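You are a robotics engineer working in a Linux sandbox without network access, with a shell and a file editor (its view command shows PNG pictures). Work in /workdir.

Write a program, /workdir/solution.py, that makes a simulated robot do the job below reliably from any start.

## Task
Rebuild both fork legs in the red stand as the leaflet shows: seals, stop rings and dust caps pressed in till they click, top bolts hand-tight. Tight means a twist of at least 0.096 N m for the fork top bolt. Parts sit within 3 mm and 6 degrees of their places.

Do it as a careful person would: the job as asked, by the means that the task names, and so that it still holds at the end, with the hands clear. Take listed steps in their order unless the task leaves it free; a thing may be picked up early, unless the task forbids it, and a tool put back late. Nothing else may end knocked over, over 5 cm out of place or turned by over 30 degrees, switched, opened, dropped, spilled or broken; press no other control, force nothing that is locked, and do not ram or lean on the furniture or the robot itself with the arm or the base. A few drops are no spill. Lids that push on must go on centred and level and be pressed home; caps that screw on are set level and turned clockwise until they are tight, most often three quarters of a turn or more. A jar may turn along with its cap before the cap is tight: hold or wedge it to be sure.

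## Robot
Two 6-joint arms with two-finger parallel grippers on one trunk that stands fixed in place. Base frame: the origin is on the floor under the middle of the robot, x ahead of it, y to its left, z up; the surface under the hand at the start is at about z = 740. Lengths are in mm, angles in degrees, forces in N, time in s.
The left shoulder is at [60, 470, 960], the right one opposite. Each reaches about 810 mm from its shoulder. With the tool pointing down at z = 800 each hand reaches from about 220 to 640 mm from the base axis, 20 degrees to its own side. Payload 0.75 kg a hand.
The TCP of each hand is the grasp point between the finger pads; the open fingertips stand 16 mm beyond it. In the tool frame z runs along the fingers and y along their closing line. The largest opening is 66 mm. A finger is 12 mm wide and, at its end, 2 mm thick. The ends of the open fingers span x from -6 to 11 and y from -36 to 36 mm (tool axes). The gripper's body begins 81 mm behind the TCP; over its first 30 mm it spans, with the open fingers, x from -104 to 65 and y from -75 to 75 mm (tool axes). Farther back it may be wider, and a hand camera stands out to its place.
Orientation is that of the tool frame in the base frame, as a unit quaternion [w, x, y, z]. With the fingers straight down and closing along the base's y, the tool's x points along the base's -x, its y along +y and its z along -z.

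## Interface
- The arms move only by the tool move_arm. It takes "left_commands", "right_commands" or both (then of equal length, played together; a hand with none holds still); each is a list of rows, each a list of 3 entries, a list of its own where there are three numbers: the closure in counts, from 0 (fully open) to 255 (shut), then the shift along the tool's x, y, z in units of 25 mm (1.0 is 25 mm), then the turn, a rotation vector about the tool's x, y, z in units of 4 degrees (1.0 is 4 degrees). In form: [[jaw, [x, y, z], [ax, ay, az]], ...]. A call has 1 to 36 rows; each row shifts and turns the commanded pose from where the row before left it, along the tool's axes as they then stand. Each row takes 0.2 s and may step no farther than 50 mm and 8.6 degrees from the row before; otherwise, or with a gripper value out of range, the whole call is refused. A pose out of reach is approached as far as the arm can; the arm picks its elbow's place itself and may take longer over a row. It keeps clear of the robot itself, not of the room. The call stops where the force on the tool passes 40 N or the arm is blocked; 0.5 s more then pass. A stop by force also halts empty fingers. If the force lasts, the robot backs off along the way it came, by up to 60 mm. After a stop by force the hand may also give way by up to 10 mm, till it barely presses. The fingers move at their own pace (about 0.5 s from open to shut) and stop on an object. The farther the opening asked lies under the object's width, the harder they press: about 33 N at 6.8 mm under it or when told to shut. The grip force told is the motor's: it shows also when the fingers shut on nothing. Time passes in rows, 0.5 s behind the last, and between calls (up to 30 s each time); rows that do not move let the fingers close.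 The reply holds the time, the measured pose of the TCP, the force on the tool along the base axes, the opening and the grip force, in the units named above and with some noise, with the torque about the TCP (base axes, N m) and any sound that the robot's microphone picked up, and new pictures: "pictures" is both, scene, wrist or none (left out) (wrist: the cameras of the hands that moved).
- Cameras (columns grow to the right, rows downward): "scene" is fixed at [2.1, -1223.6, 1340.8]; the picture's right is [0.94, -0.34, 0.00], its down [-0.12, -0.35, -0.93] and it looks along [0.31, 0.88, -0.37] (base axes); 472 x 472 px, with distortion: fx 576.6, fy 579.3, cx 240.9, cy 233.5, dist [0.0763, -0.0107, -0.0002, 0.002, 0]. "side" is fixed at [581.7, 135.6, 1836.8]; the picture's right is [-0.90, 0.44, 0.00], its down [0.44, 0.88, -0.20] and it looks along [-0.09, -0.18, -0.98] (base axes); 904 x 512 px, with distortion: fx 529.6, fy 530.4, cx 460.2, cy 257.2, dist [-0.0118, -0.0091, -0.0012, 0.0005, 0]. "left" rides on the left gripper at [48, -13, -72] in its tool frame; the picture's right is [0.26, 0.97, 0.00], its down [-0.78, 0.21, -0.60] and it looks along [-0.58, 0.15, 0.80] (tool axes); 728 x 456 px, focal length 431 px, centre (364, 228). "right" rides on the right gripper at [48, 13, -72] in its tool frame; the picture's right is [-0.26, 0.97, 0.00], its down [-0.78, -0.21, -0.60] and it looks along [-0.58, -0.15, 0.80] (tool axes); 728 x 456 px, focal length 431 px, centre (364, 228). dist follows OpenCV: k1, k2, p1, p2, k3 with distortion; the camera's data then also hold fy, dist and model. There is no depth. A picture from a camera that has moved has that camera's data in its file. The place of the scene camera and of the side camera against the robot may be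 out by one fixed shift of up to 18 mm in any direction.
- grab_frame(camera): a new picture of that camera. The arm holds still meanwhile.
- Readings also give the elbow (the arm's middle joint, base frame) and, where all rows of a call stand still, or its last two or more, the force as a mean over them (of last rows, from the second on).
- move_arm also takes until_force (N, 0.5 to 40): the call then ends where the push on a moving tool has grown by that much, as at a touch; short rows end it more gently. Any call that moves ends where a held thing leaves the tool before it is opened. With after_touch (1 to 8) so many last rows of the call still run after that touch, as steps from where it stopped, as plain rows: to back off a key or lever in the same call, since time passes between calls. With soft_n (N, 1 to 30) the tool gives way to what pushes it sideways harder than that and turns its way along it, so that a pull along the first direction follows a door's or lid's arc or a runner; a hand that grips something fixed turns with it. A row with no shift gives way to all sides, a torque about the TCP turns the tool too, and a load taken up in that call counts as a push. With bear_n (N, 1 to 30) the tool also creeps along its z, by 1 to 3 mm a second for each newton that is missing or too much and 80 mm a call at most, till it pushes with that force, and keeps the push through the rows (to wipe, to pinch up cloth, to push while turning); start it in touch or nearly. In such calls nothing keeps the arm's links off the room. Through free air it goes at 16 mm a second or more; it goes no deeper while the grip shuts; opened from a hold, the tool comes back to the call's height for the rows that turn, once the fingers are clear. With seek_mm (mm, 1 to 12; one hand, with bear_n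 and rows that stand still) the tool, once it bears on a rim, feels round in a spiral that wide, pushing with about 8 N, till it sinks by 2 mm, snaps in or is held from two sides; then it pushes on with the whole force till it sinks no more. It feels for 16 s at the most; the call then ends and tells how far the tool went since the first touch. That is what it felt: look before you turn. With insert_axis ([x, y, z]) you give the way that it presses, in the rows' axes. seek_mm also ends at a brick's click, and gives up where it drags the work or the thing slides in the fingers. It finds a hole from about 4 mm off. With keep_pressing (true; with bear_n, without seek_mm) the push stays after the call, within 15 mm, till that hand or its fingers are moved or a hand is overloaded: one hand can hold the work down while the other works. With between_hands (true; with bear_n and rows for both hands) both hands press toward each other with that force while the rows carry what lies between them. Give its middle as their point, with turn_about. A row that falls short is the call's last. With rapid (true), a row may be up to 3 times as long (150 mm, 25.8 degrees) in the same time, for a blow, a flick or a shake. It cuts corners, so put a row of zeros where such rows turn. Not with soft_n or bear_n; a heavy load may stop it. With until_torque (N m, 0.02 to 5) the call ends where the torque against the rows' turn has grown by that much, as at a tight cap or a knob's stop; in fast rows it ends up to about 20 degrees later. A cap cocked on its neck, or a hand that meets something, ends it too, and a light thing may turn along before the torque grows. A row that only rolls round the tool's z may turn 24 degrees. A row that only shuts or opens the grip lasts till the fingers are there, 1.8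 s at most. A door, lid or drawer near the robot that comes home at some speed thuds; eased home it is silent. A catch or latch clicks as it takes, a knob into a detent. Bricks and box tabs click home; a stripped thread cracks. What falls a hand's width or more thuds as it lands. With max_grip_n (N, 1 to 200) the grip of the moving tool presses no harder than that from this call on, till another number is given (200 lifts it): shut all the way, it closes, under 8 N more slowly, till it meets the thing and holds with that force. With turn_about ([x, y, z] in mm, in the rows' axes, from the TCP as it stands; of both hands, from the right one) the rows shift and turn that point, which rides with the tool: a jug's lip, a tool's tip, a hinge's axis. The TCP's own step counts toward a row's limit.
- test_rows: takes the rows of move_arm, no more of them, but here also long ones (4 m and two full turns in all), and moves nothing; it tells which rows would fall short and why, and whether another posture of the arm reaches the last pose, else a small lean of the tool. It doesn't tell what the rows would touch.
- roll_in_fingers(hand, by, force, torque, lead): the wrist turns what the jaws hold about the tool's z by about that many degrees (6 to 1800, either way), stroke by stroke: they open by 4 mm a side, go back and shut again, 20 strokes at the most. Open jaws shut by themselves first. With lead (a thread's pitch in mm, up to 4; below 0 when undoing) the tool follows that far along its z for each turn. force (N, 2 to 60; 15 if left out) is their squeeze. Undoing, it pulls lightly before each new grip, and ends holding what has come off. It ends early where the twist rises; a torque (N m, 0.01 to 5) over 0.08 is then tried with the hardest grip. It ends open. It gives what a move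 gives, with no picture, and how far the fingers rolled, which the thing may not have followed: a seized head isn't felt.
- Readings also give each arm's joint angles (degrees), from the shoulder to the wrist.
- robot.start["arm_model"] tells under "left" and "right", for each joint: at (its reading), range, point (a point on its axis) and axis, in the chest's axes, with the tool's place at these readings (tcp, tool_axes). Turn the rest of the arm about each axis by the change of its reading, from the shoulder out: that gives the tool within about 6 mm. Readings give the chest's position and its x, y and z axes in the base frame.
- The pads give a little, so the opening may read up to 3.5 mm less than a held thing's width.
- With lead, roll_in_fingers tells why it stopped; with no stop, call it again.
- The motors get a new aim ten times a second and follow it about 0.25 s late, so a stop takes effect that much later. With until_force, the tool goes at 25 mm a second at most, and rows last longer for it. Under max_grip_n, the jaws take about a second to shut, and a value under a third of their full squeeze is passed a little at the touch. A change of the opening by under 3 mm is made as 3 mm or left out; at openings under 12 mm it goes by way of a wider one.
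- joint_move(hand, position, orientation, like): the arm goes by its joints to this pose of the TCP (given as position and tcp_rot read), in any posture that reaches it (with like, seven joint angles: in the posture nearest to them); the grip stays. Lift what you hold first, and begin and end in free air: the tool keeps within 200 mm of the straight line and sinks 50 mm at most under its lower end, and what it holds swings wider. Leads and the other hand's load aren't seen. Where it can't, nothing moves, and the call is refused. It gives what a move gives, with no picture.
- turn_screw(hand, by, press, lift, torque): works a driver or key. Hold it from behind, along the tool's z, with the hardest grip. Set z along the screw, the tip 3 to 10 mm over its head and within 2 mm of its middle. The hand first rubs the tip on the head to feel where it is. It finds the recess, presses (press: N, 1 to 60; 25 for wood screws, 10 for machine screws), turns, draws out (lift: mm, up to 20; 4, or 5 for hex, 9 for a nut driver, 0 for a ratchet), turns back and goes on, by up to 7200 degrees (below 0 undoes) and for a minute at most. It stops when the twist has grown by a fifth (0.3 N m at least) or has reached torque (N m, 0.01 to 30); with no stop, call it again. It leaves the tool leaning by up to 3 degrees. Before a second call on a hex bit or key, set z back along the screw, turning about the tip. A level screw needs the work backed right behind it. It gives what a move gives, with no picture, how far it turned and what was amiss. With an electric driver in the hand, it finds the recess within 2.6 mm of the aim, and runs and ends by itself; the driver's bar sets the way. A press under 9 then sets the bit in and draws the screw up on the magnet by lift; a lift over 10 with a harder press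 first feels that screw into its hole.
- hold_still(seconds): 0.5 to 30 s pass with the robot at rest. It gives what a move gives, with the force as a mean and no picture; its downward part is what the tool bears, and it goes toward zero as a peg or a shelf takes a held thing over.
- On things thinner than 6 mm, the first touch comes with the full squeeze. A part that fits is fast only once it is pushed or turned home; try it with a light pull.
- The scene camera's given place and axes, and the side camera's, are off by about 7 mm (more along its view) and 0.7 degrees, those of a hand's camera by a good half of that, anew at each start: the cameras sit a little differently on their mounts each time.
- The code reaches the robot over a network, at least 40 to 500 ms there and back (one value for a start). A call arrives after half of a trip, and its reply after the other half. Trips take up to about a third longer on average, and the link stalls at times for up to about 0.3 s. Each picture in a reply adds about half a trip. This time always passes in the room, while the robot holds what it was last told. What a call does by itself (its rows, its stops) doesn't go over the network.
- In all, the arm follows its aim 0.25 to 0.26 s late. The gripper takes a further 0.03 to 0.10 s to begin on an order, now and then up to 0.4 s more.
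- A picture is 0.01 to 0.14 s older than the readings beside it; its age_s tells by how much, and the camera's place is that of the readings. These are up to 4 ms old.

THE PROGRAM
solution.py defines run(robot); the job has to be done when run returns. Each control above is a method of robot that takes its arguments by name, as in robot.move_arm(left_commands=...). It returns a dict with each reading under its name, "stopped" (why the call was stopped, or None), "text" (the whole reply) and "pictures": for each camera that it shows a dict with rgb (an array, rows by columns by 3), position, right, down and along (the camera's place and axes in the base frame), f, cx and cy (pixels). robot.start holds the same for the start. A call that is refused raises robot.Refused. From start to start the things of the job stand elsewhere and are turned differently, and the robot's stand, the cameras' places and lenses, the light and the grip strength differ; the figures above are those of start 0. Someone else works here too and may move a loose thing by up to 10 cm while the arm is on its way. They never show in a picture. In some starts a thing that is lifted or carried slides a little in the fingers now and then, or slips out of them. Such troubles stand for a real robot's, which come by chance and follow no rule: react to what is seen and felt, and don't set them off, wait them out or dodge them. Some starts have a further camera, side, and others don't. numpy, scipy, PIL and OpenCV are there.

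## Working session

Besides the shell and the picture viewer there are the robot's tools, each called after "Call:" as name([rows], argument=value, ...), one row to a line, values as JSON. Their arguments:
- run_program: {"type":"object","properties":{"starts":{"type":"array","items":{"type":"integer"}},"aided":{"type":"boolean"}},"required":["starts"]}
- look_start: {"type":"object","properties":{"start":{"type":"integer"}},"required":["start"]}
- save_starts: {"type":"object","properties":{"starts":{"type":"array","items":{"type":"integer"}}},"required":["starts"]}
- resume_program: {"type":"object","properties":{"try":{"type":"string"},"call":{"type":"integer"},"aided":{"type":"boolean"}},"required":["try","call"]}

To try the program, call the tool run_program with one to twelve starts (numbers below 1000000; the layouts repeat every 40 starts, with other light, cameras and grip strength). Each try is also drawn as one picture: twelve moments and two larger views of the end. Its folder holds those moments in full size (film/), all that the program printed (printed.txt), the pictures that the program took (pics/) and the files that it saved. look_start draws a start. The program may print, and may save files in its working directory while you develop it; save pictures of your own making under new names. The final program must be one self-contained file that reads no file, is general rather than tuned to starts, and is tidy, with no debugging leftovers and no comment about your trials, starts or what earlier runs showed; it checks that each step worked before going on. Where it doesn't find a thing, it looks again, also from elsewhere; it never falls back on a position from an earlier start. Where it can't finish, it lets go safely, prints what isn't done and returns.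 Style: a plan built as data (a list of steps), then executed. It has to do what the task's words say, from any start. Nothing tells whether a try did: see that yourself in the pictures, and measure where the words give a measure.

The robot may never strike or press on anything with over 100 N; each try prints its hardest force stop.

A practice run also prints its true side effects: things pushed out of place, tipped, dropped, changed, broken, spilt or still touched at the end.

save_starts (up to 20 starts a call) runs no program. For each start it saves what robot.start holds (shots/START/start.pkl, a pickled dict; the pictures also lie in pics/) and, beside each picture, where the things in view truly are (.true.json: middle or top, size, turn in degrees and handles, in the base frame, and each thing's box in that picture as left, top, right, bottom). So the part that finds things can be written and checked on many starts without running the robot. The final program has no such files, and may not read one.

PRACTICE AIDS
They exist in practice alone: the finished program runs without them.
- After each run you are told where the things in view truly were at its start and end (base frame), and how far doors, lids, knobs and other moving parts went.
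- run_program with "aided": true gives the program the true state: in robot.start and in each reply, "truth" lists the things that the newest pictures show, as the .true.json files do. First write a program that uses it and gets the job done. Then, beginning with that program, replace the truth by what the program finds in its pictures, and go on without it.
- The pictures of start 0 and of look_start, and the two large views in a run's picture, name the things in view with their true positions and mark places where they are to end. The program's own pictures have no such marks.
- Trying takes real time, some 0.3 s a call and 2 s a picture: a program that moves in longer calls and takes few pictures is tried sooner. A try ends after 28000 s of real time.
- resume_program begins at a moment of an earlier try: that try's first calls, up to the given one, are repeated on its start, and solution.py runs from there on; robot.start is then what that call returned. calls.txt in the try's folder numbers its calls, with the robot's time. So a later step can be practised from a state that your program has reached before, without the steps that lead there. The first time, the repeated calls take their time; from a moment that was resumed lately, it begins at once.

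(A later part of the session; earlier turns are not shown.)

```bash
cd /workdir; cat src/15_shapes.py src/20_world.py; cat exp/devlog.py
```

```text
# ---------------------------------------------------------------------------------------------------- turned shapes

def line_points(a, b, spacing):
    a, b = np.asarray(a, float), np.asarray(b, float)
    count = max(2, int(norm(b - a) / spacing))
    return a + (b - a) * ((np.arange(count) + 0.5) / count)[:, None], np.tile(unit(b - a), (count, 1))


def joined(pieces):
    return np.vstack([p for p, _ in pieces]), np.vstack([t for _, t in pieces])


class Shape:
    """A body of revolution about z. Its profile lists (radius, height, whether that circle shows as an edge)."""
    CELL = 0.2
    round_up_to = np.inf

    def __init__(self, *profile, pitch=0.0):
        self.profile, self.pitch = np.array(profile, float), pitch
        self.radius, self.bottom, self.top = self.profile[:, 0].max(), self.profile[:, 1].min(), self.profile[:, 1].max()
        self.length = self.top - self.bottom
        self.spacing = max(1.2, self.length / 60)
        corners = np.rint((self.profile[:, :2] - [0, self.bottom]) / self.CELL).astype(np.int32) + [0, 4]
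        solid = np.zeros((corners[:, 1].max() + 5, corners[:, 0].max() + 5), np.uint8)
        self.solid = cv2.erode(cv2.fillPoly(solid, [corners], 1), np.ones((5, 5), np.uint8)) > 0

    def hit(self, eye, points):
        """The height at which the line from the eye to each point meets the body first, or nan. All in the body's frame."""
        way = eye - points
        square, mixed = (way[:, :2] ** 2).sum(1) + 1e-9, (way[:, :2] * points[:, :2]).sum(1)
        root = np.sqrt(np.maximum(mixed ** 2 - square * ((points[:, :2] ** 2).sum(1) - self.radius ** 2), 0))
        ends = np.sort((np.array([self.bottom, self.top]) - points[:, 2:]) / (way[:, 2:] + 1e-9), 1)
        enter = np.maximum(np.maximum((-mixed - root) / square, ends[:, 0]), 0)
        leave = np.minimum(np.minimum((root - mixed) / square, ends[:, 1]), 1)
        near = leave > enter
        t = enter[near, None] + (leave - enter)[near, None] * np.linspace(1, 0.01, 28) ** 1.5
        p = points[near, None] + t[..., None] * way[near, None]
        rows = np.clip(np.rint((p[..., 2] - self.bottom) / self.CELL).astype(int) + 4, 0, len(self.solid) - 1)
        columns = np.minimum(np.rint(norm(p[..., :2]) / self.CELL).astype(int), self.solid.shape[1] - 1)
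        inside = self.solid[rows, columns]
        heights = np.full(len(points), np.nan)
        heights[near] = np.where(inside.any(1), p[np.arange(len(p)), inside.argmax(1), 2], np.nan)
        return heights

    def hides(self, eye, points):
        return np.isfinite(self.hit(eye, points))

    def edges(self, eye):
        """Points and tangents of the circles and outlines that the body itself does not hide from the eye."""
        pieces = []
        for (r, z, shown), (next_r, next_z, _) in zip(self.profile, np.roll(self.profile, -1, 0)):
            if shown:
                points = circle(r, z, 64)
                pieces.append((points, np.cross(Z, points) / r))
            if next_z - z > 1.6 and r > 0 and z < self.round_up_to:
                cosine = (r + (next_r - r) / (next_z - z) * (eye[2] - z)) / (norm(eye[:2]) + 1e-9)
                for side in (-1, 1) if abs(cosine) < 0.97 else ():
                    out = about(2, side * np.degrees(np.arccos(cosine))) @ unit(eye * [1, 1, 0])
                    pieces.append(line_points(r * out + Z * z, next_r * out + Z * next_z, self.spacing))
        points, tangents = joined(pieces)
        clear = ~self.hides(eye, points)
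        return points[clear], tangents[clear]


class HexHeaded(Shape):
    """A turned shape with a chamfered hexagon on top, turned so that fingers which close along y grip it best."""
    round_up_to, CORNER, CHAMFER, TOP_CORNER = 1.0, 11.2, 1.0, 10.3

    def edges(self, eye):
        foot, shoulder, top = [circle(radius, height, 12)[1::2] for radius, height in (
            (self.CORNER, 1.5), (self.CORNER, self.top - self.CHAMFER), (self.TOP_CORNER, self.top))]
        facing = ((eye - foot) * (foot + np.roll(foot, -1, 0)) * [1, 1, 0]).sum(1) > 0
        lines = [(top[k - 1], top[k]) for k in range(6)] + [(shoulder[k - 1], shoulder[k]) for k in range(6)]
        lines += [(foot[k - 1], foot[k]) for k in range(6) if facing[k - 1]]
        lines += [(foot[k], shoulder[k]) for k in range(6) if facing[k] or facing[k - 1]]
        points, tangents = joined([line_points(a, b, self.spacing) for a, b in lines])
        clear = ~self.hides(eye, points)
        return joined([super().edges(eye), (points[clear], tangents[clear])])


SHAPES = {
    "leg": Shape((13.3, 900, 0), (19, 900, 0), (19, 918, 0), (24, 935, 1), (24, 960.2, 1), (23.3, 961, 0),
                 (20, 961, 1), (19, 959.5, 0), (19, 939.5, 0), (13.3, 939.5, 0)),
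    "tube top": Shape((11.05, 1036, 0), (13, 1036, 0), (13, 1065.3, 1), (12.2, 1066, 0), (11.05, 1066, 1)),
    "capped leg": Shape((0, 918, 0), (19, 918, 0), (24, 935, 1), (24, 960.2, 1), (22.5, 962.5, 0), (22.5, 968.3, 1),
                        (16, 973.5, 1), (13, 973.5, 0), (13, 1030, 0), (0, 1030, 0)),
    "driver": Shape((0, -30, 0), (17.7, -30, 1), (17.7, 18, 0), (21, 18, 1), (21, 28.5, 1), (19.25, 30, 1), (0, 30, 0)),
    "washer": Shape((13.9, -0.8, 0), (18, -0.8, 0), (18, 0.8, 1), (13.9, 0.8, 1)),
    "seal": Shape((13.4, -5, 1), (18.5, -5, 1), (18.5, 5, 1), (14.45, 5, 1), (13.4, 3, 0)),
    "ring": Shape((16.9, -0.6, 0), (17.95, -0.6, 0), (17.95, 0, 1), (16.9, 0, 1)),
    "tube": Shape((11, -130, 0), (12.2, -129.6, 1), (13, -128.8, 0), (13.05, -126.3, 1), (13.05, -111, 1), (13, -111, 0),
                  (13, 129.3, 1), (12.2, 130, 0), (11.05, 130, 1)),
    "cap": Shape((13.5, -8.5, 1), (17.6, -8.5, 1), (18.3, -7.5, 0), (18.3, -2.5, 0), (22.5, -2.5, 1), (22.5, 3.3, 1),
                 (16, 8.5, 1), (13.5, 8.5, 1)),
    "damper": Shape((0, -50, 0), (6.1, -50, 1), (6.1, 38, 0), (10.2, 38, 1), (10.3, 41.5, 1), (10.3, 46.5, 1),
                    (10, 50, 1), (0, 50, 0)),
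    "spring": Shape((6.8, -59.4, 0), (8.5, -60, 1), (9, -59, 0), (9, 59.2, 1), (8.5, 60, 0), (6.8, 59.4, 1), pitch=7.5),
    "spacer": Shape((7.2, -13, 1), (10, -13, 1), (10, 13, 1), (7.1, 13, 1)),
    "bolt": HexHeaded((0, -12.5, 0), (9.6, -12.5, 1), (10.42, -11.7, 0), (10.42, -1.2, 0), (13, -1.2, 1), (13, 0.9, 1),
                      (12.3, 1.5, 0), (9.9, 1.5, 0), (9.9, 11.5, 0), (9.0, 12.5, 0), (0, 12.5, 0)),
}
# ---------------------------------------------------------------------------------------------------- the kit

TABLE, TRAY, RIM, TUBE_TOP = 740.0, 749.0, 961.0, 1066.0
TRAY_LOW, TRAY_HIGH = np.array([290.0, -380]), np.array([600.0, 380])
LEG = {hand: np.array([465.0, 60 * SIDE[hand], 0]) for hand in HANDS}
HOLDERS = {"washer": (327, 135, 763.6), "ring": (327, 270, 763.6), "damper": (394, 180, 761), "spring": (504, 200, 764),
           "tube": (564, 225.5, 768)}
DRIVER_HOME = np.array([335.0, 0, 779])

# Boxes as (least x, most x, least y, most y, top); those of the second list stand on both sides of the stand.
BOXES = [(150, 1300, -1000, 1000, TABLE), (290, 600, -380, 380, TRAY), (400, 530, -100, 100, 761),
         (440, 490, -98, 98, 800), (420, 510, -78, 78, 915),
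         (622, 900, -700, -45, 780), (640, 900, -700, -45, 840), (667, 900, -700, -45, 900), (695, 900, -700, -45, 1015)]
PAIRED_BOXES = [(290, 600, 380, 390, 767), (382, 406, 139, 151, 758), (382, 406, 194, 206, 758), (490, 518, 154, 166, 760),
                (490, 518, 234, 246, 760), (547, 581, 129, 141, 763), (547, 581, 309, 321, 763)]
BOXES += PAIRED_BOXES + [(x0, x1, -y1, -y0, top) for x0, x1, y0, y1, top in PAIRED_BOXES]


def floor_at(xy):
    return np.where(np.all((xy[..., :2] > TRAY_LOW) & (xy[..., :2] < TRAY_HIGH), -1), TRAY, TABLE)


def holder_pose(kind, hand):
    """Where the kit keeps a part: rings flat on their posts, rods level with their tops pointing outward."""
    return frame(np.multiply(HOLDERS[kind], [1, SIDE[hand], 1]), about(0, 0 if kind in ("washer", "ring") else -90 * SIDE[hand]))


@dataclass(eq=False)
class Part:
    kind: str
    pose: np.ndarray

    @property
    def shape(self):
        return SHAPES[self.kind]

    @property
    def place(self):
        return self.pose[:3, 3]


class Room:
    """What the arms have to keep clear of: boxes, upright columns and the loose parts.

    homes are the poses at which parts are kept or were put down, as long as none has been lifted from there.
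    """
    FAR = 110.0

    def __init__(self):
        self.parts = []
        self.homes = [Part("driver", frame(DRIVER_HOME))]
        self.homes += [Part(kind, holder_pose(kind, hand)) for kind in HOLDERS for hand in HANDS]
        self.columns = {(hand, "leg"): (LEG[hand], 24, RIM) for hand in HANDS}
        self.columns.update({(hand, kind): (holder_pose(kind, hand)[:3, 3], SHAPES[kind].radius - 1, 762)
                             for hand in HANDS for kind in ("washer", "ring")})
        self.put_robot(np.zeros(3))

    def put_robot(self, origin):
        self.boxes = BOXES + [(origin[0] - 300, origin[0] + 187, origin[1] - 640, origin[1] + 640, 835)]
        self.columns.update({(hand, "foot"): (origin + SHOULDER[hand], 110, 910) for hand in HANDS})

    def distance(self, points, skip=()):
        """Distance of each point from the nearest thing, up to FAR."""
        flat = points.reshape(-1, 3).astype(np.float32)
        order = np.argsort(flat[:, 2])
        x, y, z = flat[order].T.copy()
        nearest = np.full(len(z), self.FAR, np.float32)

        def meet(count, *gaps):
            outside = np.sqrt(sum(np.maximum(gap, 0) ** 2 for gap in gaps))
            nearest[:count] = np.minimum(nearest[:count], outside + np.minimum(np.maximum.reduce(gaps), 0))

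        for x0, x1, y0, y1, top in self.boxes:
            n = np.searchsorted(z, top + self.FAR)
            meet(n, np.maximum(x0 - x[:n], x[:n] - x1), np.maximum(y0 - y[:n], y[:n] - y1), z[:n] - top)
        for name, (centre, radius, top) in self.columns.items():
            n = np.searchsorted(z, top + self.FAR) * (name not in skip)
            meet(n, np.hypot(x[:n] - centre[0], y[:n] - centre[1]) - radius, z[:n] - top)
        for part in self.parts:
            n = np.searchsorted(z, part.place[2] + 30 + self.FAR) * (part not in skip)
            local = carry(inverse(part.pose), flat[order[:n]])
            meet(n, norm(local[:, :2]) - part.shape.radius, np.abs(local[:, 2]) - part.shape.top)
        result = np.empty_like(nearest)
        result[order] = nearest
        return result.reshape(points.shape[:-1])


# ---- dev wrapper: logging, checkpoints, resume
import pickle,time,os,functools,traceback,copy,io
np.set_printoptions(precision=2,suppress=True,linewidth=200)
LOG=open('log.txt','w'); STATE=dict(n=0,t=0,views=0,depth=0,truth=None); RECORD=open('record.pkl','wb'); T0=time.time()
def log(*a): print('%4d %6.0f'%(STATE['n'],STATE['t']),'  '*STATE['depth'],*a,file=LOG,flush=True)
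class Spy:
    def __init__(s,robot): s.robot=robot; s.start=robot.start; s.Refused=robot.Refused
    def move_arm(s,**kw):
        r=s.robot.move_arm(**kw); STATE['n']+=1; STATE['t']=r['time_s']
        if r.get('truth'): STATE['truth']=r['truth']['things'] if isinstance(r['truth'],dict) else r['truth']
        extra=[l for l in r['text'].split('\n') if not l.startswith(('left_','right_','time_s','chest','left joints','right joints','truth','stops so far'))]
        STATE['last']={k:v for k,v in r.items() if 'torque' in k}
        if extra: log('!!',' | '.join(extra)[:200])
        if STATE['t']>CAP: log('TIME CAP'); raise Finished
        return r
def brief(x):
    if isinstance(x,Arm): return x.hand
    if isinstance(x,View): return 'v%d'%x.id
    if isinstance(x,Part): return '%s@%s'%(x.kind,brief(x.pose))
    if isinstance(x,Shape): return next((k for k,v in SHAPES.items() if v is x),'shape')
    if isinstance(x,Pick): return 'cost %.1f gap %.0f'%(x.cost,x.gap)+('' if x.grasp is None else ' tilt %.0f roll %d'%(angle_between(x.grasp[:3,2],-Z),180*(x.grasp[2,0]>0)))
    if isinstance(x,np.ndarray):
        if x.shape==(4,4): return '%s^%s'%(x[:3,3].round(1).tolist(),(x[:3,2]*57.3).round(1).tolist())
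        return str(x.round(1).tolist()) if x.size<7 else '..'
    if isinstance(x,(float,np.floating)): return '%.2f'%x
    if isinstance(x,(list,tuple)): return '('+' '.join(brief(y) for y in x)+')' if len(x)<5 else '..'
    return str(x)[:24]
def truth_of(kind,place):
    T=[(np.array(t['centre'])-STATE.get('kit',0),t) for t in STATE['truth'] or [] if kind in t['name'].split()]
    if not T: return ''
    c,t=min(T,key=lambda t:norm(t[0]-place)); return 'TRUE %s tilt %s yaw %s'%(c.tolist(),t['tilt'],t['yaw']) if norm(c-place)<40 else 'TRUE far'
def arm_state(a):
    s='| q %s gap %.1f/%.1f F %s'%(a.q.round().astype(int).tolist(),a.gap,a.grip_force,np.round(a.force).astype(int).tolist())
    if a.held: p=a.pose@a.held.pose; s+=' held %s'%brief(p)
    return s
def wrap(owner,name,args=slice(1,None),enter=False,after=None):
    f=owner[name] if isinstance(owner,dict) else getattr(owner,name)
    @functools.wraps(f)
    def g(*a,**k):
        if STATE.get('quiet'): return f(*a,**k)
        head=name+' '+' '.join(brief(x) for x in a[args]); n=STATE['n']
        if enter: log('>',head)
        STATE['depth']+=enter
        try: r=f(*a,**k)
        finally: STATE['depth']-=enter
        if not enter or r is not None or after: log('<' if enter else '',name if enter else head,'->',brief(r),after(a,r,n) if after else '')
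        return r
    owner.__setitem__(name,g) if isinstance(owner,dict) else setattr(owner,name,g)
_init=View.__init__
def init(s,arm,p):
    _init(s,arm,p); s.id=STATE['views']; STATE['views']+=1
    pickle.dump(dict(id=s.id,n=STATE['n'],hand=arm.hand,q=s.q,gap=s.gap,other_q=s.other_q,other_gap=s.other_gap,camera=s.camera,mount=getattr(arm,'mount'),other_tool=arm.other.pose,
        held=arm.held and (arm.held.kind,arm.held.pose.copy()),truth=STATE['truth'],kit=STATE.get('kit'),png=cv2.imencode('.webp',s.rgb,[cv2.IMWRITE_WEBP_QUALITY,97])[1]),RECORD); RECORD.flush()
View.__init__=init
G=globals()
wrap(Arm,'travel',slice(0,1),after=lambda a,r,n:arm_state(a[0])+' miss %s'%(a[0].q-a[1]).round(1).tolist())
wrap(Arm,'glide',slice(0,1),after=lambda a,r,n:'miss %s '%brief(a[0].pose[:3,3]-a[1][:3,3])+arm_state(a[0]))
wrap(Arm,'settle',slice(0,1),after=lambda a,r,n:'%d calls, miss %s'%(STATE['n']-n,brief(a[0].miss(a[1],a[2],a[0].above(a[1],a[2])>2)[:3]))+' above %.1f'%a[0].above(a[1],a[2]))
wrap(Arm,'rise',slice(0,2),after=lambda a,r,n:arm_state(a[0]))
wrap(Arm,'set_gap',slice(0,2),after=lambda a,r,n:'gap %.1f force %.1f'%(a[0].gap,a[0].grip_force))
wrap(Arm,'dip',slice(2,3),after=lambda a,r,n:'point %s '%brief(carry(a[0].pose,a[1]))+arm_state(a[0]))
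_follow=Arm.follow; NUDGES=open('nudges.pkl','wb')
def follow(s,path,touching=False,**k):
    d=dict(n=STATE['n'],hand=s.hand,q0=s.q.copy(),goal=path[-1].copy(),prev=(path[-2] if len(path)>1 else s.q).copy(),rows=len(path),sag=s.sag.copy(),slack=s.slack.copy(),heading=s.heading.copy(),aim0=np.copy(s.aim),touching=touching,held=s.held and s.held.kind)
    try: return _follow(s,path,touching,**k)
    finally: d.update(q1=s.q.copy(),force=s.force); pickle.dump(d,NUDGES); NUDGES.flush()
Arm.follow=follow
_push=Arm.push
def push(s,point,forces):
    play=s.play; seen=[]
    def spy(*a,**k):
        r=play(*a,**k); seen.append('%s z%.1f'%(np.round(s.force).astype(int).tolist(),carry(s.pose,point)[2])); return r
    s.play=spy
    try: return _push(s,point,forces)
    finally: del s.play; log('push',*seen)
Arm.push=push
_fit=fit_body
def fit_body(views,shape,pose,*a,**k):
    r=_fit(views,shape,pose,*a,**k)
    if not STATE.get('quiet'): log('   fit',brief(views),brief(shape),'moved',brief(r[0][:3,3]-pose[:3,3]),'turn %.1f'%norm(turn_vector(r[0][:3,:3]@pose[:3,:3].T)),'share %.2f'%r[1],r[2])
    return r
wrap(G,'refit',slice(0,2),after=lambda a,r,n:truth_of(a[1],r[0].place))
wrap(G,'plan_pick',slice(0,2))
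_spot=spot
def spot(views,kind,*a):
    STATE['quiet']=True
    try: r=_spot(views,kind,*a)
    finally: STATE['quiet']=False
    log('spot',kind,len(views),[brief(x) for x in r if x[1]>.4]); return r
def held_truth(a,r,n):
    arm=a[1][0] if isinstance(a[1],list) else a[1]
    if not arm.held: return ''
    p=arm.pose@arm.held.pose; return 'held %s tip %s %s bases %s'%(brief(p),brief(carry(p,Z*arm.held.shape.bottom)),truth_of(arm.held.kind,p[:3,3]),' '.join(brief(x.base-SHOULDER[x.hand]-a[0].calibrations[x.hand].x[6:9]) for x in (arm,arm.other)))
wrap(Mechanic,'gauge',slice(1,2),True,held_truth); wrap(Mechanic,'find_in_hand',slice(1,2),False,held_truth)
for name in 'search take set_down make_handy bring_over centre enter lead_in inspect trace find_cap find_perched_cap start_thread hold_tube tamp take_stock press_cap'.split(): wrap(Mechanic,name,slice(1,3),True)
for name in 'plan_strokes'.split(): wrap(Mechanic,name,slice(1,3))
wrap(Mechanic,'measure_bolt',slice(1,2),after=lambda a,r,n:'yaw %.0f '%np.degrees(np.arctan2(r[1,0],r[0,0]))+truth_of('bolt',r[:3,3]))
wrap(Mechanic,'swing',slice(1,2),after=lambda a,r,n:'heading %.0f gap %.1f tq %s helper gap %.1f'%(heading_of(a[1].pose),a[1].gap,STATE['last'][a[1].hand+'_torque'],a[1].other.gap))
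wrap(G,'recover',slice(0,0),True)
_print=print
def print(*a,**k):
    _print(*a,**k)
    if 'file' not in k: log('PRINT',*a)
class Saver(pickle.Pickler):
    def persistent_id(s,o):
        if isinstance(o,Spy): return 'robot'
        if isinstance(o,type) and o.__name__ in G and G[o.__name__] is o and o.__module__==Arm.__module__: return 'class '+o.__name__
        if isinstance(o,View): return 'none'
def checkpoint(m,index):
    Saver(open('state%d.pkl'%index,'wb')).dump((m,STATE)); log('CHECKPOINT',index,'call',STATE['n'],'real %.0f cpu %.0f'%(time.time()-T0,time.process_time()))
_attempt=attempt; _make_plan=make_plan; _Mechanic=Mechanic
class Finished(BaseException): pass
def attempt(m,words,actions,*step):
    if not step: return True if RESUME and 'finding' in words else _attempt(m,words,actions)
    index=STATE['plan'].index(step)
    if index<FIRST or step[1] in SKIP: return True
    checkpoint(m,index)
    if index>LAST: raise Finished
    log('STEP',index,*step); r=_attempt(m,words,actions,*step); log('DONE' if r else 'FAILED',index,*step); return r
def make_plan(m):
    plan=_make_plan(m); STATE['plan']=[(s.leg,s.kind) for s in plan]
    for h,c in m.calibrations.items(): log('calibration',h,c.x)
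    log('parts',*[brief(p) for p in m.room.parts if p.kind not in HOLDERS],{k:m.missing(k) for k in STOCK if m.missing(k)}); return plan
_run=run
def run(robot):
    spy=Spy(robot)
    if robot.start.get('truth'):
        T=robot.start['truth']; T=T['things'] if isinstance(T,dict) else T
        for t in T:
            if t['name']=='chrome fork tube' and t['centre'][2]<775 and not RESUME: STATE['kit']=np.array(t['centre'])-[564,225 if t['centre'][1]>0 else -225,768]
    if RESUME:
        class Loader(pickle.Unpickler):
            def persistent_load(s,i): return spy if i=='robot' else None if i=='none' else G[i[6:]]
        m,st=Loader(open('/workdir/runs/%s/state%d.pkl'%(RESUME,FIRST),'rb')).load(); STATE.update(st)
        for c in m.calibrations.values(): c.views=[]
        G['Mechanic']=lambda r:m
    try: _run(spy)
    except Finished: pass
    except BaseException: log(traceback.format_exc()); raise
    log('END real %.0f cpu %.0f'%(time.time()-T0,time.process_time()))
```

```bash
cd /workdir; cat tools/st.sh; ls runs | grep ^052; grep -n "PRINT\|STEP\|DONE\|FAILED\|TIME CAP" runs/052_start87/log.txt | cut -c1-150 | head -50
```

```text
#!/bin/bash
# st.sh run stepindex pattern : lines of one step that match
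f=/workdir/runs/$1/log.txt
awk -v k=$2 '$3=="STEP"{on=($4==k)} on' $f | grep -E "$3" | grep -v -E '!! stops so far: [0-9]+, the hardest at [0-9]+ N$' | sed -e 's/, /,/g' -e 's/  */ /g' -e 's/stops so far[^|]*//' -e 's/; the commanded pose.*//' -e 's/\.0\b//g' -e 's/ bases.*//' -e 's/ yaw [-0-9.]*$//' -e 's/| q \[[^]]*\]//' -e 's/ -> None//' -e 's/,57\.[0-9]\]/]/g' | awk '{$2="";print}' | cut -c1-${W:-170}
052_start102
052_start109
052_start114
052_start81
052_start84
052_start87
052_start90
052_start92
156: 123    434  STEP 3 right tube
222: 155    515  DONE 3 right tube
224: 155    515  STEP 4 right cap
243: 176    561  PRINT right leg, dust cap over the tube and pressed home: the cap is no longer in the right hand
333: 213    654  PRINT right leg, dust cap over the tube and pressed home: the right arm was stopped in row 9 (right hand): the force on the tool pass
535: 311    823  PRINT right leg, dust cap over the tube and pressed home: the cap is no longer in the right hand
568: 322    854  PRINT right leg, dust cap over the tube and pressed home: the cap is not where it was
748: 448   1245  DONE 4 right cap
750: 448   1245  STEP 8 right bolt
969: 601   1638  DONE 8 right bolt
971: 601   1638  STEP 12 left tube
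1061: 658   1775  PRINT left leg, tube in, gold end down: the tube has not gone into its place
1077: 667   1813  PRINT left leg, tube in, gold end down: the tube is no longer in the left hand
1102: 680   1866  PRINT left leg, tube in, gold end down: the left hand finds no way to take the tube
1122: 686   1918  PRINT left leg, tube in, gold end down: the left hand finds no way to take the tube
1212: 769   2262  PRINT left leg, tube in, gold end down: the left hand finds no way to take the tube
1229: 772   2279  PRINT left leg, tube in, gold end down: the left hand finds no way to take the tube
1256: 786   2367  PRINT left leg, tube in, gold end down: the left hand finds no way to take the tube
1277: 793   2403  PRINT left leg, tube in, gold end down: the left hand finds no way to take the tube
1294: 796   2425  PRINT left leg, tube in, gold end down: the left hand finds no way to take the tube
1295: 796   2425  FAILED 12 left tube
1306: 803   2463  PRINT not done: left leg, tube in, gold end down
1307: 803   2463  PRINT not done: left leg, dust cap over the tube and pressed home
1308: 803   2463  PRINT not done: left leg, damper into the tube, head up
1309: 803   2463  PRINT not done: left leg, spring into the tube
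1310: 803   2463  PRINT not done: left leg, spacer onto the spring
1311: 803   2463  PRINT not done: left leg, top bolt hand-tight
```

```bash
cd /workdir; cat src/55_looking.py; sed -n 1,168p src/10_geometry.py | grep -n "^def \|^[A-Z_, ]* = " 
```

```text
# ---------------------------------------------------------------------------------------------------- looking

PARKED = np.array([0.0, -25, 95, 0, 75, 0])
KIT_GUESS = np.array([60.0, -20, 0])
AIMING_PIXEL = np.array([0.0, -0.24, 1])
VIEW_AXES = leaning(*np.array(list(itertools.product(range(0, 360, 12), range(4, 100, 8), range(0, 360, 45)))).T)
# Near views that teach an arm its errors where it will work: (x, y, z) on its own side, distance, dip.
NEAR_VIEWS = (((465, 60, 950), 140, 45), ((330, 135, 760), 170, 50), ((465, 60, 950), 230, 60),
              ((540, 110, 760), 200, 45), ((465, 60, 950), 170, 20))


def past_the_legs(eyes, points):
    """For each eye and point, whether the line between them clears both legs."""
    way = eyes[:, None] - points
    clear = np.ones(way.shape[:2], bool)
    for leg in LEG.values():
        reach = np.clip((RIM - points[:, 2]) / np.maximum(way[..., 2], 1), 0, 1)
        t = np.clip(((leg - points)[:, :2] * way[..., :2]).sum(-1) / ((way[..., :2] ** 2).sum(-1) + 1), 0, reach)
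        clear &= norm((points + t[..., None] * way - leg)[..., :2]) > 42
    return clear


def open_floor(points):
    """Whether a part could lie at each point: on the table, neither in the stand nor under the leaflet."""
    x, y = points[..., 0], points[..., 1]
    return (x > 244) & (y < 492) & ((np.abs(x - 455) > 60) | (np.abs(y) > 80)) & ((x < 632) | (y > -50) | (y < -700))


def floor_cells(low, high):
    """Places on the table where a part could lie, on a grid."""
    cells = np.stack(np.meshgrid(np.arange(low[0], high[0] + 1, 20), np.arange(low[1], high[1] + 1, 20), [755]), -1)
    cells = cells.reshape(-1, 3).astype(float)
    return cells[open_floor(cells) & ((np.abs(cells[:, 0] - 465) > 55) | (np.abs(cells[:, 1]) > 100))]


class Crew:
    """Both arms with their cameras."""

    def __init__(self, robot):
        self.robot, self.room = robot, Room()
        self.arms = {hand: Arm(robot, hand, self.room) for hand in HANDS}
        self.calibrations, self.outlook, self.surveyed = {}, {}, set()
        for hand, other in zip(HANDS, HANDS[::-1]):
            self.arms[hand].other = self.arms[other]
            self.calibrations[hand] = Calibration(self.arms[hand], KIT_GUESS)
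        self.room.put_robot(-KIT_GUESS)
        for hand, arm in self.arms.items():
            self.outlook[hand] = cv2.erode(View(arm, robot.start["pictures"][hand]).open_mask(), np.ones((61, 61)),
                                           borderValue=0)

    def look(self, *arms):
        reply = arms[0].send(pictures="wrist", **{arm.hand + "_commands": [[arm.jaw, [0] * 3, [0] * 3]] for arm in arms})
        return [View(arm, reply["pictures"][arm.hand]) for arm in arms]

    def unanchor(self, arm):
        """Forgets the corrections that held only for the place where the arm has worked last."""
        self.calibrations[arm.hand].restart()

    def park(self, arm):
        self.unanchor(arm)
        if np.abs(arm.q - PARKED).max() > 8:
            arm.travel(PARKED)

    def covers(self, arm, cameras, points):
        """For each camera pose and point, whether a part there would be seen whole and near enough."""
        seen = carry(inverse(cameras), points)
        pixels = [364, 228] + 431 * seen[..., :2] / np.maximum(seen[..., 2:], 1)
        steep = unit(cameras[:, None, :3, 3] - points)[..., 2] > 0.6
        return ((sample(self.outlook[arm.hand], pixels) > 0.5) & steep & (norm(seen) < 460)
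                & past_the_legs(cameras[:, :3, 3], points))

    def vantages(self, arm, target, distances, dip, judge=None, room=20.0):
        """A few postures, the best first, from which the arm's camera looks down on a target. judge(q, cameras) adds costs."""
        axes = VIEW_AXES @ arm.mount[:3, :3]
        sight, given = axes @ unit(AIMING_PIXEL), []
        for distance in distances:
            cameras = frame(target - distance * sight, axes)
            q = arm.joints_for(cameras @ inverse(arm.mount))
            cost = (0.3 * posture_cost(q) + ((np.degrees(np.arcsin(-sight[:, 2])) - dip) / 10) ** 2
                    + np.abs(q - arm.q).sum(1) / 400 + arm.dislike(q) + np.where(q[:, 2] < 48, np.inf, 0))
            ways = np.argsort(cost)[:min(400, np.isfinite(cost).sum())]
            if judge and len(ways):
                ways = ways[np.argsort(cost[ways] + judge(q[ways], cameras[ways]))]
            for some in np.array_split(ways, 8):
                for posture in q[some[arm.clearance(q[some]) > room]] if len(some) else ():
                    if len(given) < 3 and all(np.abs(posture - other).max() > 25 for other in given):
                        given.append(posture)
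                        yield posture

    def face(self, arm, *arguments, **options):
        """Takes the empty hand to a vantage. Tells whether there is one."""
        arm.jaw = 0
        return arm.travel_to_any(self.vantages(arm, *arguments, **options))

    def sameness(self, arm, q):
        """A cost for postures like those from which the arm has seen the kit already."""
        known = [view.q for view in self.calibrations[arm.hand].views] or [PARKED]
        return -np.minimum(np.abs(q[:, None] - np.array(known))[..., 3:].sum(-1).min(1) / 50, 2.5)

    def sweep(self, arm, cells, distance=320.0):
        """Gives one view after another till all the cells have been seen."""
        while len(cells) > 2:
            crowd = (norm(cells[:, None] - cells) < 110).sum(1)
            target = cells[crowd.argmax()]
            if self.face(arm, target, [distance], 72, lambda q, cameras: self.sameness(arm, q)
                         - 9 * self.covers(arm, cameras, cells).sum(1) / crowd.max(), room=35):
                view, = self.look(arm)
                yield view
                cells = cells[~self.covers(arm, view.camera[None], cells)[0]]
            cells = cells[norm(cells - target) > 45]

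    def find_kit(self, arm):
        """Looks from high up till the kit is found, and tells the other arm, too, where it stands."""
        calibration = self.calibrations[arm.hand]
        for x, y, dip in ((450, 60, 65), (400, 150, 60), (500, 0, 55), (400, -50, 55), (520, 180, 65)):
            if (self.face(arm, np.array([x, y * SIDE[arm.hand], 760]), [440], dip, room=55)
                    and calibration.add(self.look(arm)[0], 40 if self.surveyed else 160)):
                if arm.other.hand not in self.surveyed:
                    self.calibrations[arm.other.hand] = Calibration(arm.other, -calibration.x[6:9])
                self.room.put_robot(calibration.x[6:9])
                return
        raise Trouble("the %s hand's camera does not find the tray" % arm.hand)

    def survey(self, arm):
        """Looks over the arm's half of the table and learns the arm's errors on the way. Gives the views."""
        calibration, side, views = self.calibrations[arm.hand], SIDE[arm.hand], []
        self.park(arm.other)
        self.unanchor(arm)
        self.find_kit(arm)
        for view in self.sweep(arm, floor_cells((260, -40), (660, 500)) * [1, side, 1]):
            views.append(view)
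            calibration.add(view, 15)
        for target, distance, dip in NEAR_VIEWS:
            if self.face(arm, np.multiply(target, [1, side, 1]), [distance], dip, lambda q, _: self.sameness(arm, q), 30):
                calibration.add(self.look(arm)[0], 5)
        if len(calibration.views) < 5 or not calibration.refine():
            raise Trouble("the %s hand's views of the tray do not agree" % arm.hand)
        for view in views:
            view.camera = calibration.camera(calibration.x, view)
        arm.light = np.median([light for light in map(light_in, views) if light is not None] or [arm.light], 0)
        self.surveyed.add(arm.hand)
        return views
19:X, Y, Z = np.eye(3)
22:def unit(v):
27:def norm(v):
31:def angle_between(a, b):
35:def about(axis, degrees):
47:def turn(vector):
51:def turn_vector(matrix):
55:def turn_onto(a, b):
60:def frame(position=(0, 0, 0), axes=np.eye(3)):
67:def frame_along(position, axis):
74:def inverse(pose):
79:def carry(pose, points):
84:def shifted(pose, by):
88:def blend(a, b, share):
93:def leaning(heading, tilt, roll):
98:def circle(radius, height=0.0, count=24):
105:HANDS = ("left", "right")
106:SIDE = {"left": 1, "right": -1}
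107:SHOULDER = {hand: np.array([60.0, 470 * SIDE[hand], 960]) for hand in HANDS}
108:UPPER_ARM, FOREARM, WRIST_TO_TCP = np.array([60.0, 0, 300]), 300.0, 199.7
109:READING_SIGN = {"left": np.array([-1.0, 1, 1, -1, 1, -1]), "right": np.ones(6)}
110:JOINT_LOW = np.array([-120.0, -95, 24, -170, 9, -170])
111:JOINT_HIGH = np.array([120.0, 68, 165, 170, 118, 170])
112:FULL_GAP = 66.0
115:def forward(q):
126:def backward(pose):
143:def joint_room(q):
148:def jacobian(q):
154:def finger_balls(gap):
164:BODY_BALLS = np.array(
```

```bash
cd /workdir; sed -n 971,1130p runs/052_start87/log.txt | grep -v "   fit " | sed -e 's/, /,/g' -e 's/  */ /g' -e 's/\.0\b//g' | cut -c1-190
```

```text
 601 1638 STEP 12 left tube
 601 1638 > make_handy left tube@[564,225.5,768]^[0,57.3,0]
 601 1638 plan_pick left tube@[564,225.5,768]^[0,57.3,0] -> cost 0.2 gap 42 tilt 62 roll 180 
 601 1638 < make_handy -> tube@[564,225.5,768]^[0,57.3,0] 
 601 1638 > take left tube@[564,225.5,768]^[0,57.3,0]
 601 1638 plan_pick left tube@[564,225.5,768]^[0,57.3,0] -> cost 0.2 gap 42 tilt 62 roll 180 
 602 1648 travel left -> None | q [-19,39,78,-34,52,93] gap 42.4/0.1 F [1,-1,0] miss [0.2,0.7,-0.6,-1.1,0.4,1]
 603 1648 refit (v223) tube -> (tube@[564.8,227.1,767.4]^[-0.1,57.3,-0] 0.91) TRUE [563,225,768] tilt 90 yaw 0
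 604 1651 glide left -> None miss [-1.3,1.6,-4.1] | q [-20,45,76,-35,49,92] gap 42.4/0.1 F [-10,4,-2]
 605 1652 refit (v224) tube -> (tube@[564.8,226.4,767.1]^[-0.1,57.3,-0.1] 0.88) TRUE [563,225,768] tilt 90 yaw 0
 606 1654 glide left -> None miss [-0.1,-1.2,-1.4] | q [-22,49,72,-35,47,92] gap 42.4/0 F [3,0,1]
 607 1656 settle left -> True 1 calls,miss [-0.1,0.1,-0.1] above 0.1
 608 1657 set_gap left 0.00 -> None gap 25.4 force 33
 609 1660 glide left -> None miss [-4,2.4,-14.2] | q [-22,46,73,-34,51,89] gap 25.4/33.1 F [8,-3,-7] held [560.7,228.6,797.9]^[0.3,57.3,-0.1]
 609 1660 rise left 45 -> None | q [-22,46,73,-34,51,89] gap 25.4/33.1 F [8,-3,-7] held [560.7,228.6,797.9]^[0.3,57.3,-0.1]
 610 1661 find_in_hand left -> True held [560.9,228.8,796.9]^[0.2,57.3,-0.2] tip [560.3,98.8,797.4] TRUE [558,226,799] tilt 90 yaw -3 bases [-0,0,0] [-0,-0,-0]
 610 1661 < take -> True 
 610 1661 > lead_in left
 610 1661 > bring_over left
 612 1671 travel left -> None | q [-38,19,75,-51,43,-120] gap 25.4/33 F [14,-8,2] held [467.2,61.6,1107.4]^[0.4,-0.8,57.3] miss [0.2,0.5,0.8,0.1,-0.3,0.4]
 614 1682 travel right -> None | q [71,37,97,-113,68,-40] gap 66/0 F [1,1,-1] miss [0.2,0.5,-0.4,-0.5,-0.1,0.2]
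 614 1682 < bring_over -> (left right) 
 614 1682 > gauge (left right)
 615 1682 find_in_hand left -> True held [465.1,61.4,1104.9]^[-0.1,1,57.3] tip [465.4,59.1,974.9] TRUE [462,59,1105] tilt 1 yaw 121 bases [-1.2,-0.3,1.8] [0.3,-0.6,-0.2]
 615 1682 < gauge -> True held [465.1,61.3,1104.9]^[-0.1,1,57.3] tip [465.4,59.1,974.9] TRUE [462,59,1105] tilt 1 yaw 121 bases [-1.2,-0.4,2] [0.3,-0.6,-0.2]
 616 1685 glide left -> None miss [0.2,1.9,3.8] | q [-38,19,75,-50,43,-120] gap 25.4/33.4 F [-5,5,-6] held [465.2,61.9,1101.8]^[-0.3,-0,57.3]
 616 1685 > gauge (left right)
 617 1686 find_in_hand left -> True held [465.1,61.2,1102.4]^[-0.6,0.7,57.3] tip [466.6,59.6,972.4] TRUE [462,59,1102] tilt 1 yaw 121 bases [-1.2,-0.3,1.8] [0.3,-0.6,-0.2]
 617 1686 < gauge -> True held [465.2,61.3,1102.3]^[-0.6,0.8,57.3] tip [466.6,59.6,972.4] TRUE [462,59,1102] tilt 1 yaw 121 bases [-1.1,-0.2,2.2] [0.2,-0.5,-0.3]
 617 1686 > centre (left right) [0,0,0]
 619 1690 settle left -> True 2 calls,miss [-0.1,0.3,-0.1] above 6.9
 619 1690 > gauge (left right)
 620 1690 find_in_hand left -> True held [464.7,60.4,1096.8]^[-0.4,0.9,57.3] tip [465.6,58.4,966.8] TRUE [462,58,1097] tilt 1 yaw 121 bases [-1.2,-0.3,1.8] [0.3,-0.6,-0.2]
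 620 1690 < gauge -> True held [464.6,60.4,1097]^[-0.4,0.9,57.3] tip [465.5,58.3,967] TRUE [462,58,1097] tilt 1 yaw 121 bases [-1.3,-0.4,2.1] [0.5,-0.5,-0.1]
 626 1700 settle left -> False 6 calls,miss [1,0.7,-0] above 3.3
 626 1700 > gauge (left right)
 627 1701 find_in_hand left -> True held [463.6,60.6,1092.6]^[-0.6,2,57.3] tip [465,56,962.7] TRUE [461,59,1092] tilt 2 yaw 120 bases [-1.2,-0.3,1.8] [0.3,-0.6,-0.2]
 627 1701 < gauge -> True held [463.6,60.8,1092.5]^[-0.6,2,57.3] tip [465,56.2,962.6] TRUE [461,59,1092] tilt 2 yaw 120 bases [-1.2,-0.2,2.2] [0.3,-0.4,-0.4]
 633 1711 settle left -> False 6 calls,miss [1,1.1,-0.1] above 9.7
 633 1711 > gauge (left right)
 634 1712 find_in_hand left -> True held [461.6,62.3,1098.7]^[-1.3,2.6,57.2] tip [464.7,56.3,968.8] TRUE [459,60,1098] tilt 3 yaw 119 bases [-1.2,-0.3,1.8] [0.3,-0.6,-0.2]
 634 1712 < gauge -> True held [461.5,62.1,1098.8]^[-1.3,2.5,57.2] tip [464.4,56.4,968.9] TRUE [459,60,1098] tilt 3 yaw 119 bases [-1.3,-0.5,2.4] [0.5,-0.3,-0.3]
 640 1722 settle left -> False 6 calls,miss [1,0.2,-0.1] above 8.1
 640 1722 > gauge (left right)
 641 1723 find_in_hand left -> True held [461.7,63,1098.9]^[-1.2,1.7,57.3] tip [464.5,59,969] TRUE [459,61,1099] tilt 2 yaw 119 bases [-1.2,-0.3,1.8] [0.3,-0.6,-0.2]
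 641 1723 < gauge -> True held [461.6,62.8,1098.9]^[-1.2,1.7,57.3] tip [464.4,59,969] TRUE [459,61,1099] tilt 2 yaw 119 bases [-1.3,-0.5,2.1] [0.4,-0.4,-0.4]
 641 1723 < centre -> True 
 641 1723 > enter (left right) 0.00
 642 1726 dip 14.99 -> None point [464.8,59.9,954.9] | q [-38,20,73,-47,46,-122] gap 25.4/33.1 F [-6,5,-8] held [464.5,61.5,1084.9]^[-0.1,0.7,57.3]
 643 1729 glide left -> None miss [2.2,0.3,2.2] | q [-38,21,74,-47,45,-121] gap 25.4/33 F [2,0,-3] held [467.4,60.2,1073.2]^[-0.4,0.2,57.3]
 645 1732 push [5,-2,0] z939.8 [3,0,-2] z941.4
 645 1732 > gauge (left right)
 646 1732 find_in_hand left -> True held [466.1,60.3,1071.5]^[-0.3,0.2,57.3] tip [466.8,59.9,941.5] TRUE [463,58,1071] tilt 1 yaw 119 bases [-1.2,-0.3,1.8] [0.3,-0.6,-0.2]
 646 1732 < gauge -> True held [466.1,60.1,1071.5]^[-0.3,0.1,57.3] tip [466.7,59.8,941.5] TRUE [463,58,1071] tilt 1 yaw 119 bases [-1.2,-0.7,1.7] [0.3,-0.5,-0.4]
 646 1732 < enter -> True 
 647 1735 glide left -> None miss [2.7,-2.3,15.8] | q [-38,21,75,-51,43,-118] gap 25.4/33.3 F [13,-11,6] held [467.9,57.4,1069.6]^[-0.8,1.7,57.3]
 647 1735 < lead_in -> True 
 648 1737 set_gap left 37 -> None gap 37.3 force 0
 649 1740 > trace left
 649 1740 > inspect left tube@[467.9,57.4,1069.6]^[-0.8,1.7,57.3]
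 650 1743 travel left -> None | q [-33,11,92,-75,39,-138] gap 66/0 F [9,-4,3] miss [0,-0.5,-0.5,-0.6,-0.3,0.4]
 651 1744 refit (v240 v241) tube -> (tube@[467.9,58.5,1063.4]^[-2.2,1.5,57.2] 0.50) TRUE [458,90,1060] tilt 15 yaw 135
 651 1744 refit (v240 v241) tube -> (tube@[465.6,58.2,1069.4]^[-0.9,1.6,57.3] 0.51) TRUE [458,90,1060] tilt 15 yaw 135
 651 1744 refit (v240 v241) tube -> (tube@[465.8,59.5,1068.1]^[-0.8,0.6,57.3] 0.52) TRUE [458,90,1060] tilt 15 yaw 135
 651 1744 refit (v240) tube -> (tube@[466.6,60.3,936.5]^[-0.3,0,57.3] 0.54) TRUE far
 651 1744 < inspect -> False 
 651 1744 > search tube [467.9,57.4,1069.6]
 653 1754 travel right -> None | q [-1,-26,96,2,75,-1] gap 66/0 F [0,0,2] miss [-1.3,-0.8,0.5,1.8,-0.5,-1.2]
 655 1765 travel left -> None | q [-44,17,95,13,42,106] gap 66/0.1 F [10,-8,1] miss [-0.1,-0.2,-0.2,0.1,0,-0.4]
 656 1765 spot tube 1 []
 657 1774 travel left -> None | q [-30,31,69,-9,62,156] gap 66/0.1 F [1,0,0] miss [0.1,-0.2,-0,-0.2,0.1,0.1]
 658 1775 spot tube 2 ['(tube@[240.7,-28,752.6]^[-0.5,57.3,-0.8] 0.66)','(tube@[240.3,120.1,751.5]^[0.5,-57.3,0.7] 0.47)']
 658 1775 PRINT left leg,tube in,gold end down: the tube has not gone into its place
 658 1775 > recover 
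 658 1775 > make_handy left tube@[240.7,-28,752.6]^[-0.5,57.3,-0.8]
 658 1775 plan_pick left tube@[240.7,-28,752.6]^[-0.5,57.3,-0.8] -> cost 6.6 gap 42 tilt 82 roll 180 
 658 1775 < make_handy -> tube@[240.7,-28,752.6]^[-0.5,57.3,-0.8] 
 658 1775 > take left tube@[240.7,-28,752.6]^[-0.5,57.3,-0.8]
 658 1775 plan_pick left tube@[240.7,-28,752.6]^[-0.5,57.3,-0.8] -> cost 6.6 gap 42 tilt 82 roll 180 
 660 1801 travel left -> None | q [-67,48,56,-12,72,26] gap 42/0.1 F [-9,20,-3] miss [-0.1,0.3,-0.7,0.6,0.4,-0]
 661 1802 refit (v244) tube -> (tube@[236.9,-28.7,752.7]^[-0.3,57.3,-0.8] 0.58) TRUE far
 662 1805 glide left -> None miss [1.3,-0.2,-1.9] | q [-68,53,57,-12,66,26] gap 42/0 F [-1,-1,-2]
 663 1805 refit (v245) tube -> (tube@[233.5,-30.1,753.1]^[-0.1,57.3,-0.8] 0.64) TRUE far
 664 1808 glide left -> None miss [1.3,0.4,-0.7] | q [-69,57,55,-12,64,26] gap 42/0 F [-7,14,0]
 666 1811 settle left -> True 2 calls,miss [-0.2,-0.1,-0] above 0
 667 1813 set_gap left 0.00 -> None gap 0 force 26.1
 667 1813 PRINT left leg,tube in,gold end down: the tube is no longer in the left hand
 667 1813 > recover 
 668 1814 set_gap left 34 -> None gap 34.1 force 0.1
 669 1817 > trace left
 669 1817 > search tube [234,-30.5,754.7]
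 671 1826 travel left -> None | q [2,-26,96,-2,75,2] gap 34.1/0.1 F [0,-1,2] miss [2.1,-1,0.7,-2.5,-0.2,1.7]
 672 1833 travel right -> None | q [91,3,128,-56,54,-63] gap 66/0.1 F [2,-3,-3] miss [0.5,0.5,-0.1,-0.7,0.2,0.8]
 673 1834 spot tube 1 []
 674 1840 travel right -> None | q [85,-18,144,-45,51,-77] gap 66/0.1 F [1,-8,1] miss [0.6,-0.6,0,-0.7,-0.1,1.2]
 675 1840 spot tube 2 []
 676 1851 travel right -> None | q [-1,-25,95,1,75,-1] gap 66/0 F [2,-1,4] miss [-0.5,-0.3,0.1,1,-0.2,-0.9]
 677 1856 travel left -> None | q [-61,14,103,-35,38,-77] gap 66/0 F [2,-6,-1] miss [0.3,0.2,-0.4,0.1,-0.1,-0.2]
 678 1857 spot tube 1 []
 679 1865 travel left -> None | q [-58,26,84,-15,37,-158] gap 66/0.1 F [-4,5,-4] miss [0.4,0.3,0.1,0.2,0.1,-0.6]
 680 1866 spot tube 2 ['(tube@[239.8,-202.9,751.7]^[-0.5,57.3,-0.6] 0.72)']
 680 1866 > make_handy left tube@[239.8,-202.9,751.7]^[-0.5,57.3,-0.6]
 680 1866 plan_pick left tube@[239.8,-202.9,751.7]^[-0.5,57.3,-0.6] -> cost inf gap 0 
 680 1866 plan_pick left tube@[564,225.5,768]^[0,57.3,0] -> cost 0.2 gap 42 tilt 62 roll 180 
 680 1866 plan_pick left tube@[239.8,-202.9,751.7]^[-0.5,57.3,-0.6] -> cost inf gap 0 
 680 1866 plan_pick right tube@[239.8,-202.9,751.7]^[-0.5,57.3,-0.6] -> cost 1.6 gap 42 tilt 90 roll 180 
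 680 1866 plan_pick right tube@[239.8,-202.9,751.7]^[-0.5,57.3,-0.6] -> cost inf gap 0 
 680 1866 < make_handy -> tube@[239.8,-202.9,751.7]^[-0.5,57.3,-0.6] 
 680 1866 > take left tube@[239.8,-202.9,751.7]^[-0.5,57.3,-0.6]
 680 1866 plan_pick left tube@[239.8,-202.9,751.7]^[-0.5,57.3,-0.6] -> cost inf gap 0 
 680 1866 < take -> False 
 680 1866 PRINT left leg,tube in,gold end down: the left hand finds no way to take the tube
 680 1866 > recover 
 680 1866 > trace left
 680 1866 > search tube [239.8,-202.9,751.7]
 681 1880 travel left -> None | q [2,-26,95,-2,75,1] gap 66/0.1 F [0,1,4] miss [1.8,-0.6,-0,-1.6,-0,1.3]
 682 1884 travel right -> None | q [25,24,92,16,97,-22] gap 66/0.2 F [1,0,-2] miss [0.5,1.1,-0.4,0,-0,0.3]
 683 1885 spot tube 1 ['(tube@[231.1,-272.2,752.4]^[18.2,-54.3,-0.3] 0.56)']
 684 1896 travel right -> None | q [40,17,96,-13,90,-73] gap 66/0.1 F [6,4,0] miss [0.1,0.3,-0.2,0,-0.1,0.1]
 685 1896 spot tube 2 ['(tube@[233.9,-294.2,751.8]^[-14.3,55.5,0.2] 0.62)','(tube@[238.6,-308.5,751.8]^[-0.1,57.3,-0.9] 0.65)','(tube@[239.3,-342.9,751.8]^[-6.5,56.9,0.1] 0.62)','(tube@[233.
 685 1896 > make_handy left tube@[238.6,-308.5,751.8]^[-0.1,57.3,-0.9]
 685 1896 plan_pick left tube@[238.6,-308.5,751.8]^[-0.1,57.3,-0.9] -> cost inf gap 0 
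 685 1896 plan_pick left tube@[564,225.5,768]^[0,57.3,0] -> cost 0.2 gap 42 tilt 62 roll 180 
 685 1896 plan_pick left tube@[238.6,-308.5,751.8]^[-0.1,57.3,-0.9] -> cost inf gap 0 
 685 1896 plan_pick right tube@[238.6,-308.5,751.8]^[-0.1,57.3,-0.9] -> cost 1.9 gap 42 tilt 90 roll 180 
 685 1896 plan_pick right tube@[238.6,-308.5,751.8]^[-0.1,57.3,-0.9] -> cost inf gap 0 
 685 1896 < make_handy -> tube@[238.6,-308.5,751.8]^[-0.1,57.3,-0.9] 
 685 1896 > take left tube@[238.6,-308.5,751.8]^[-0.1,57.3,-0.9]
 686 1918 travel right -> None | q [-1,-25,94,1,75,-1] gap 66/0.1 F [1,-2,4] miss [-0.9,-0.4,-0.5,0.8,0.2,-0.9]
 686 1918 plan_pick left tube@[238.6,-308.5,751.8]^[-0.1,57.3,-0.9] -> cost inf gap 0 
 686 1918 < take -> False 
 686 1918 PRINT left leg,tube in,gold end down: the left hand finds no way to take the tube
 686 1918 > recover 
 686 1918 > trace left
 686 1918 > search tube [238.6,-308.5,751.8]
 687 1923 travel right -> None | q [18,17,103,5,96,-39] gap 66/0 F [8,3,0] miss [0.2,0.7,-0.1,-0.1,0.1,0.1]
 688 1924 spot tube 1 ['(tube@[242,-384.7,752.5]^[-25.3,51.4,0.2] 0.55)']
 689 1932 travel right -> None | q [33,15,104,-20,89,-78] gap 66/0 F [4,3,0] miss [0.2,0.1,-0.2,-0.1,0,0.3]
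 690 1933 spot tube 2 ['(tube@[236.3,-345.9,746.1]^[-0.6,57.3,-1.2] 0.58)','(tube@[232.6,-370.8,751.5]^[-10.1,56.4,-0.2] 0.56)','(tube@[236.2,-238.6,745.9]^[-0,-57.3,-0] 0.42)']
 691 1946 travel right -> None | q [4,-34,139,-16,62,-76] gap 66/0.2 F [2,-2,5] miss [-0.5,-1,-0,0.6,-0.1,-0.8]
```

```bash
cd /workdir/tools; cat capstat.py; OMP_NUM_THREADS=1 timeout 100 python3 capstat.py 052_start{81,84,87,90,92,109,114} 2>&1 | cut -c1-200 | head -70
```

```text
from dev import *
import re,glob
for run in sys.argv[1:]:
    L=open(f'/workdir/runs/{run}/log.txt').read().split('\n')
    R={}
    with open(f'/workdir/runs/{run}/record.pkl','rb') as f:
        while True:
            try: s=pickle.load(f)
            except Exception: break
            s.pop('png'); R[s['id']]=s
    for i,l in enumerate(L):
        m=re.search(r'> inspect (\w+) cap@(\[.*?\])\^(\[.*?\])',l)
        if not m: continue
        n=int(l.split()[0]); hand=m[1]; p=np.array(eval(m[2]))
        v=[s for s in R.values() if s['n']<n and s['hand']==hand and s['held']][-1]
        tool=v['camera']@inverse(v['mount']); f=unit(tool[:3,2]*[1,1,0]); c=np.cross(Z,f)
        fits=[]
        for k in L[i+1:i+40]:
            if 'find_cap' in k or '< inspect' in k: break
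            mm=re.search(r'refit .* \(cap@(\[.*?\])\^(\[.*?\]) ([\d.]+)\)',k)
            if mm: fits.append((float(mm[3]),np.array(eval(mm[1])),np.array(eval(mm[2]))))
        s,q,a=max(fits,key=lambda t:t[0]); d=p-LEG[hand]; e=q-LEG[hand]
        print(run[-7:],hand[0],'tilt %.0f roll %d'%(angle_between(tool[:3,2],-Z),180*(tool[2,0]>0)),'rel fwd %.1f side %.1f z %.1f'%(d@f,d@c,p[2]),'lean %.1f %.1f'%(np.array(eval(m[3]))@f,np.array(eval(m[3]))@c),'->',('PERCH s %.2f fwd %.1f side %.1f z %.1f lean %.0f %.0f'%(s,e@f,e@c,q[2],a@f,a@c)) if s>.45 else 'ok %.2f'%s)
Traceback (most recent call last):
  File "/workdir/tools/capstat.py", line 22, in <module>
    s,q,a=max(fits,key=lambda t:t[0]); d=p-LEG[hand]; e=q-LEG[hand]
          ~~~^^^^^^^^^^^^^^^^^^^^^^^^
ValueError: max() iterable argument is empty
```

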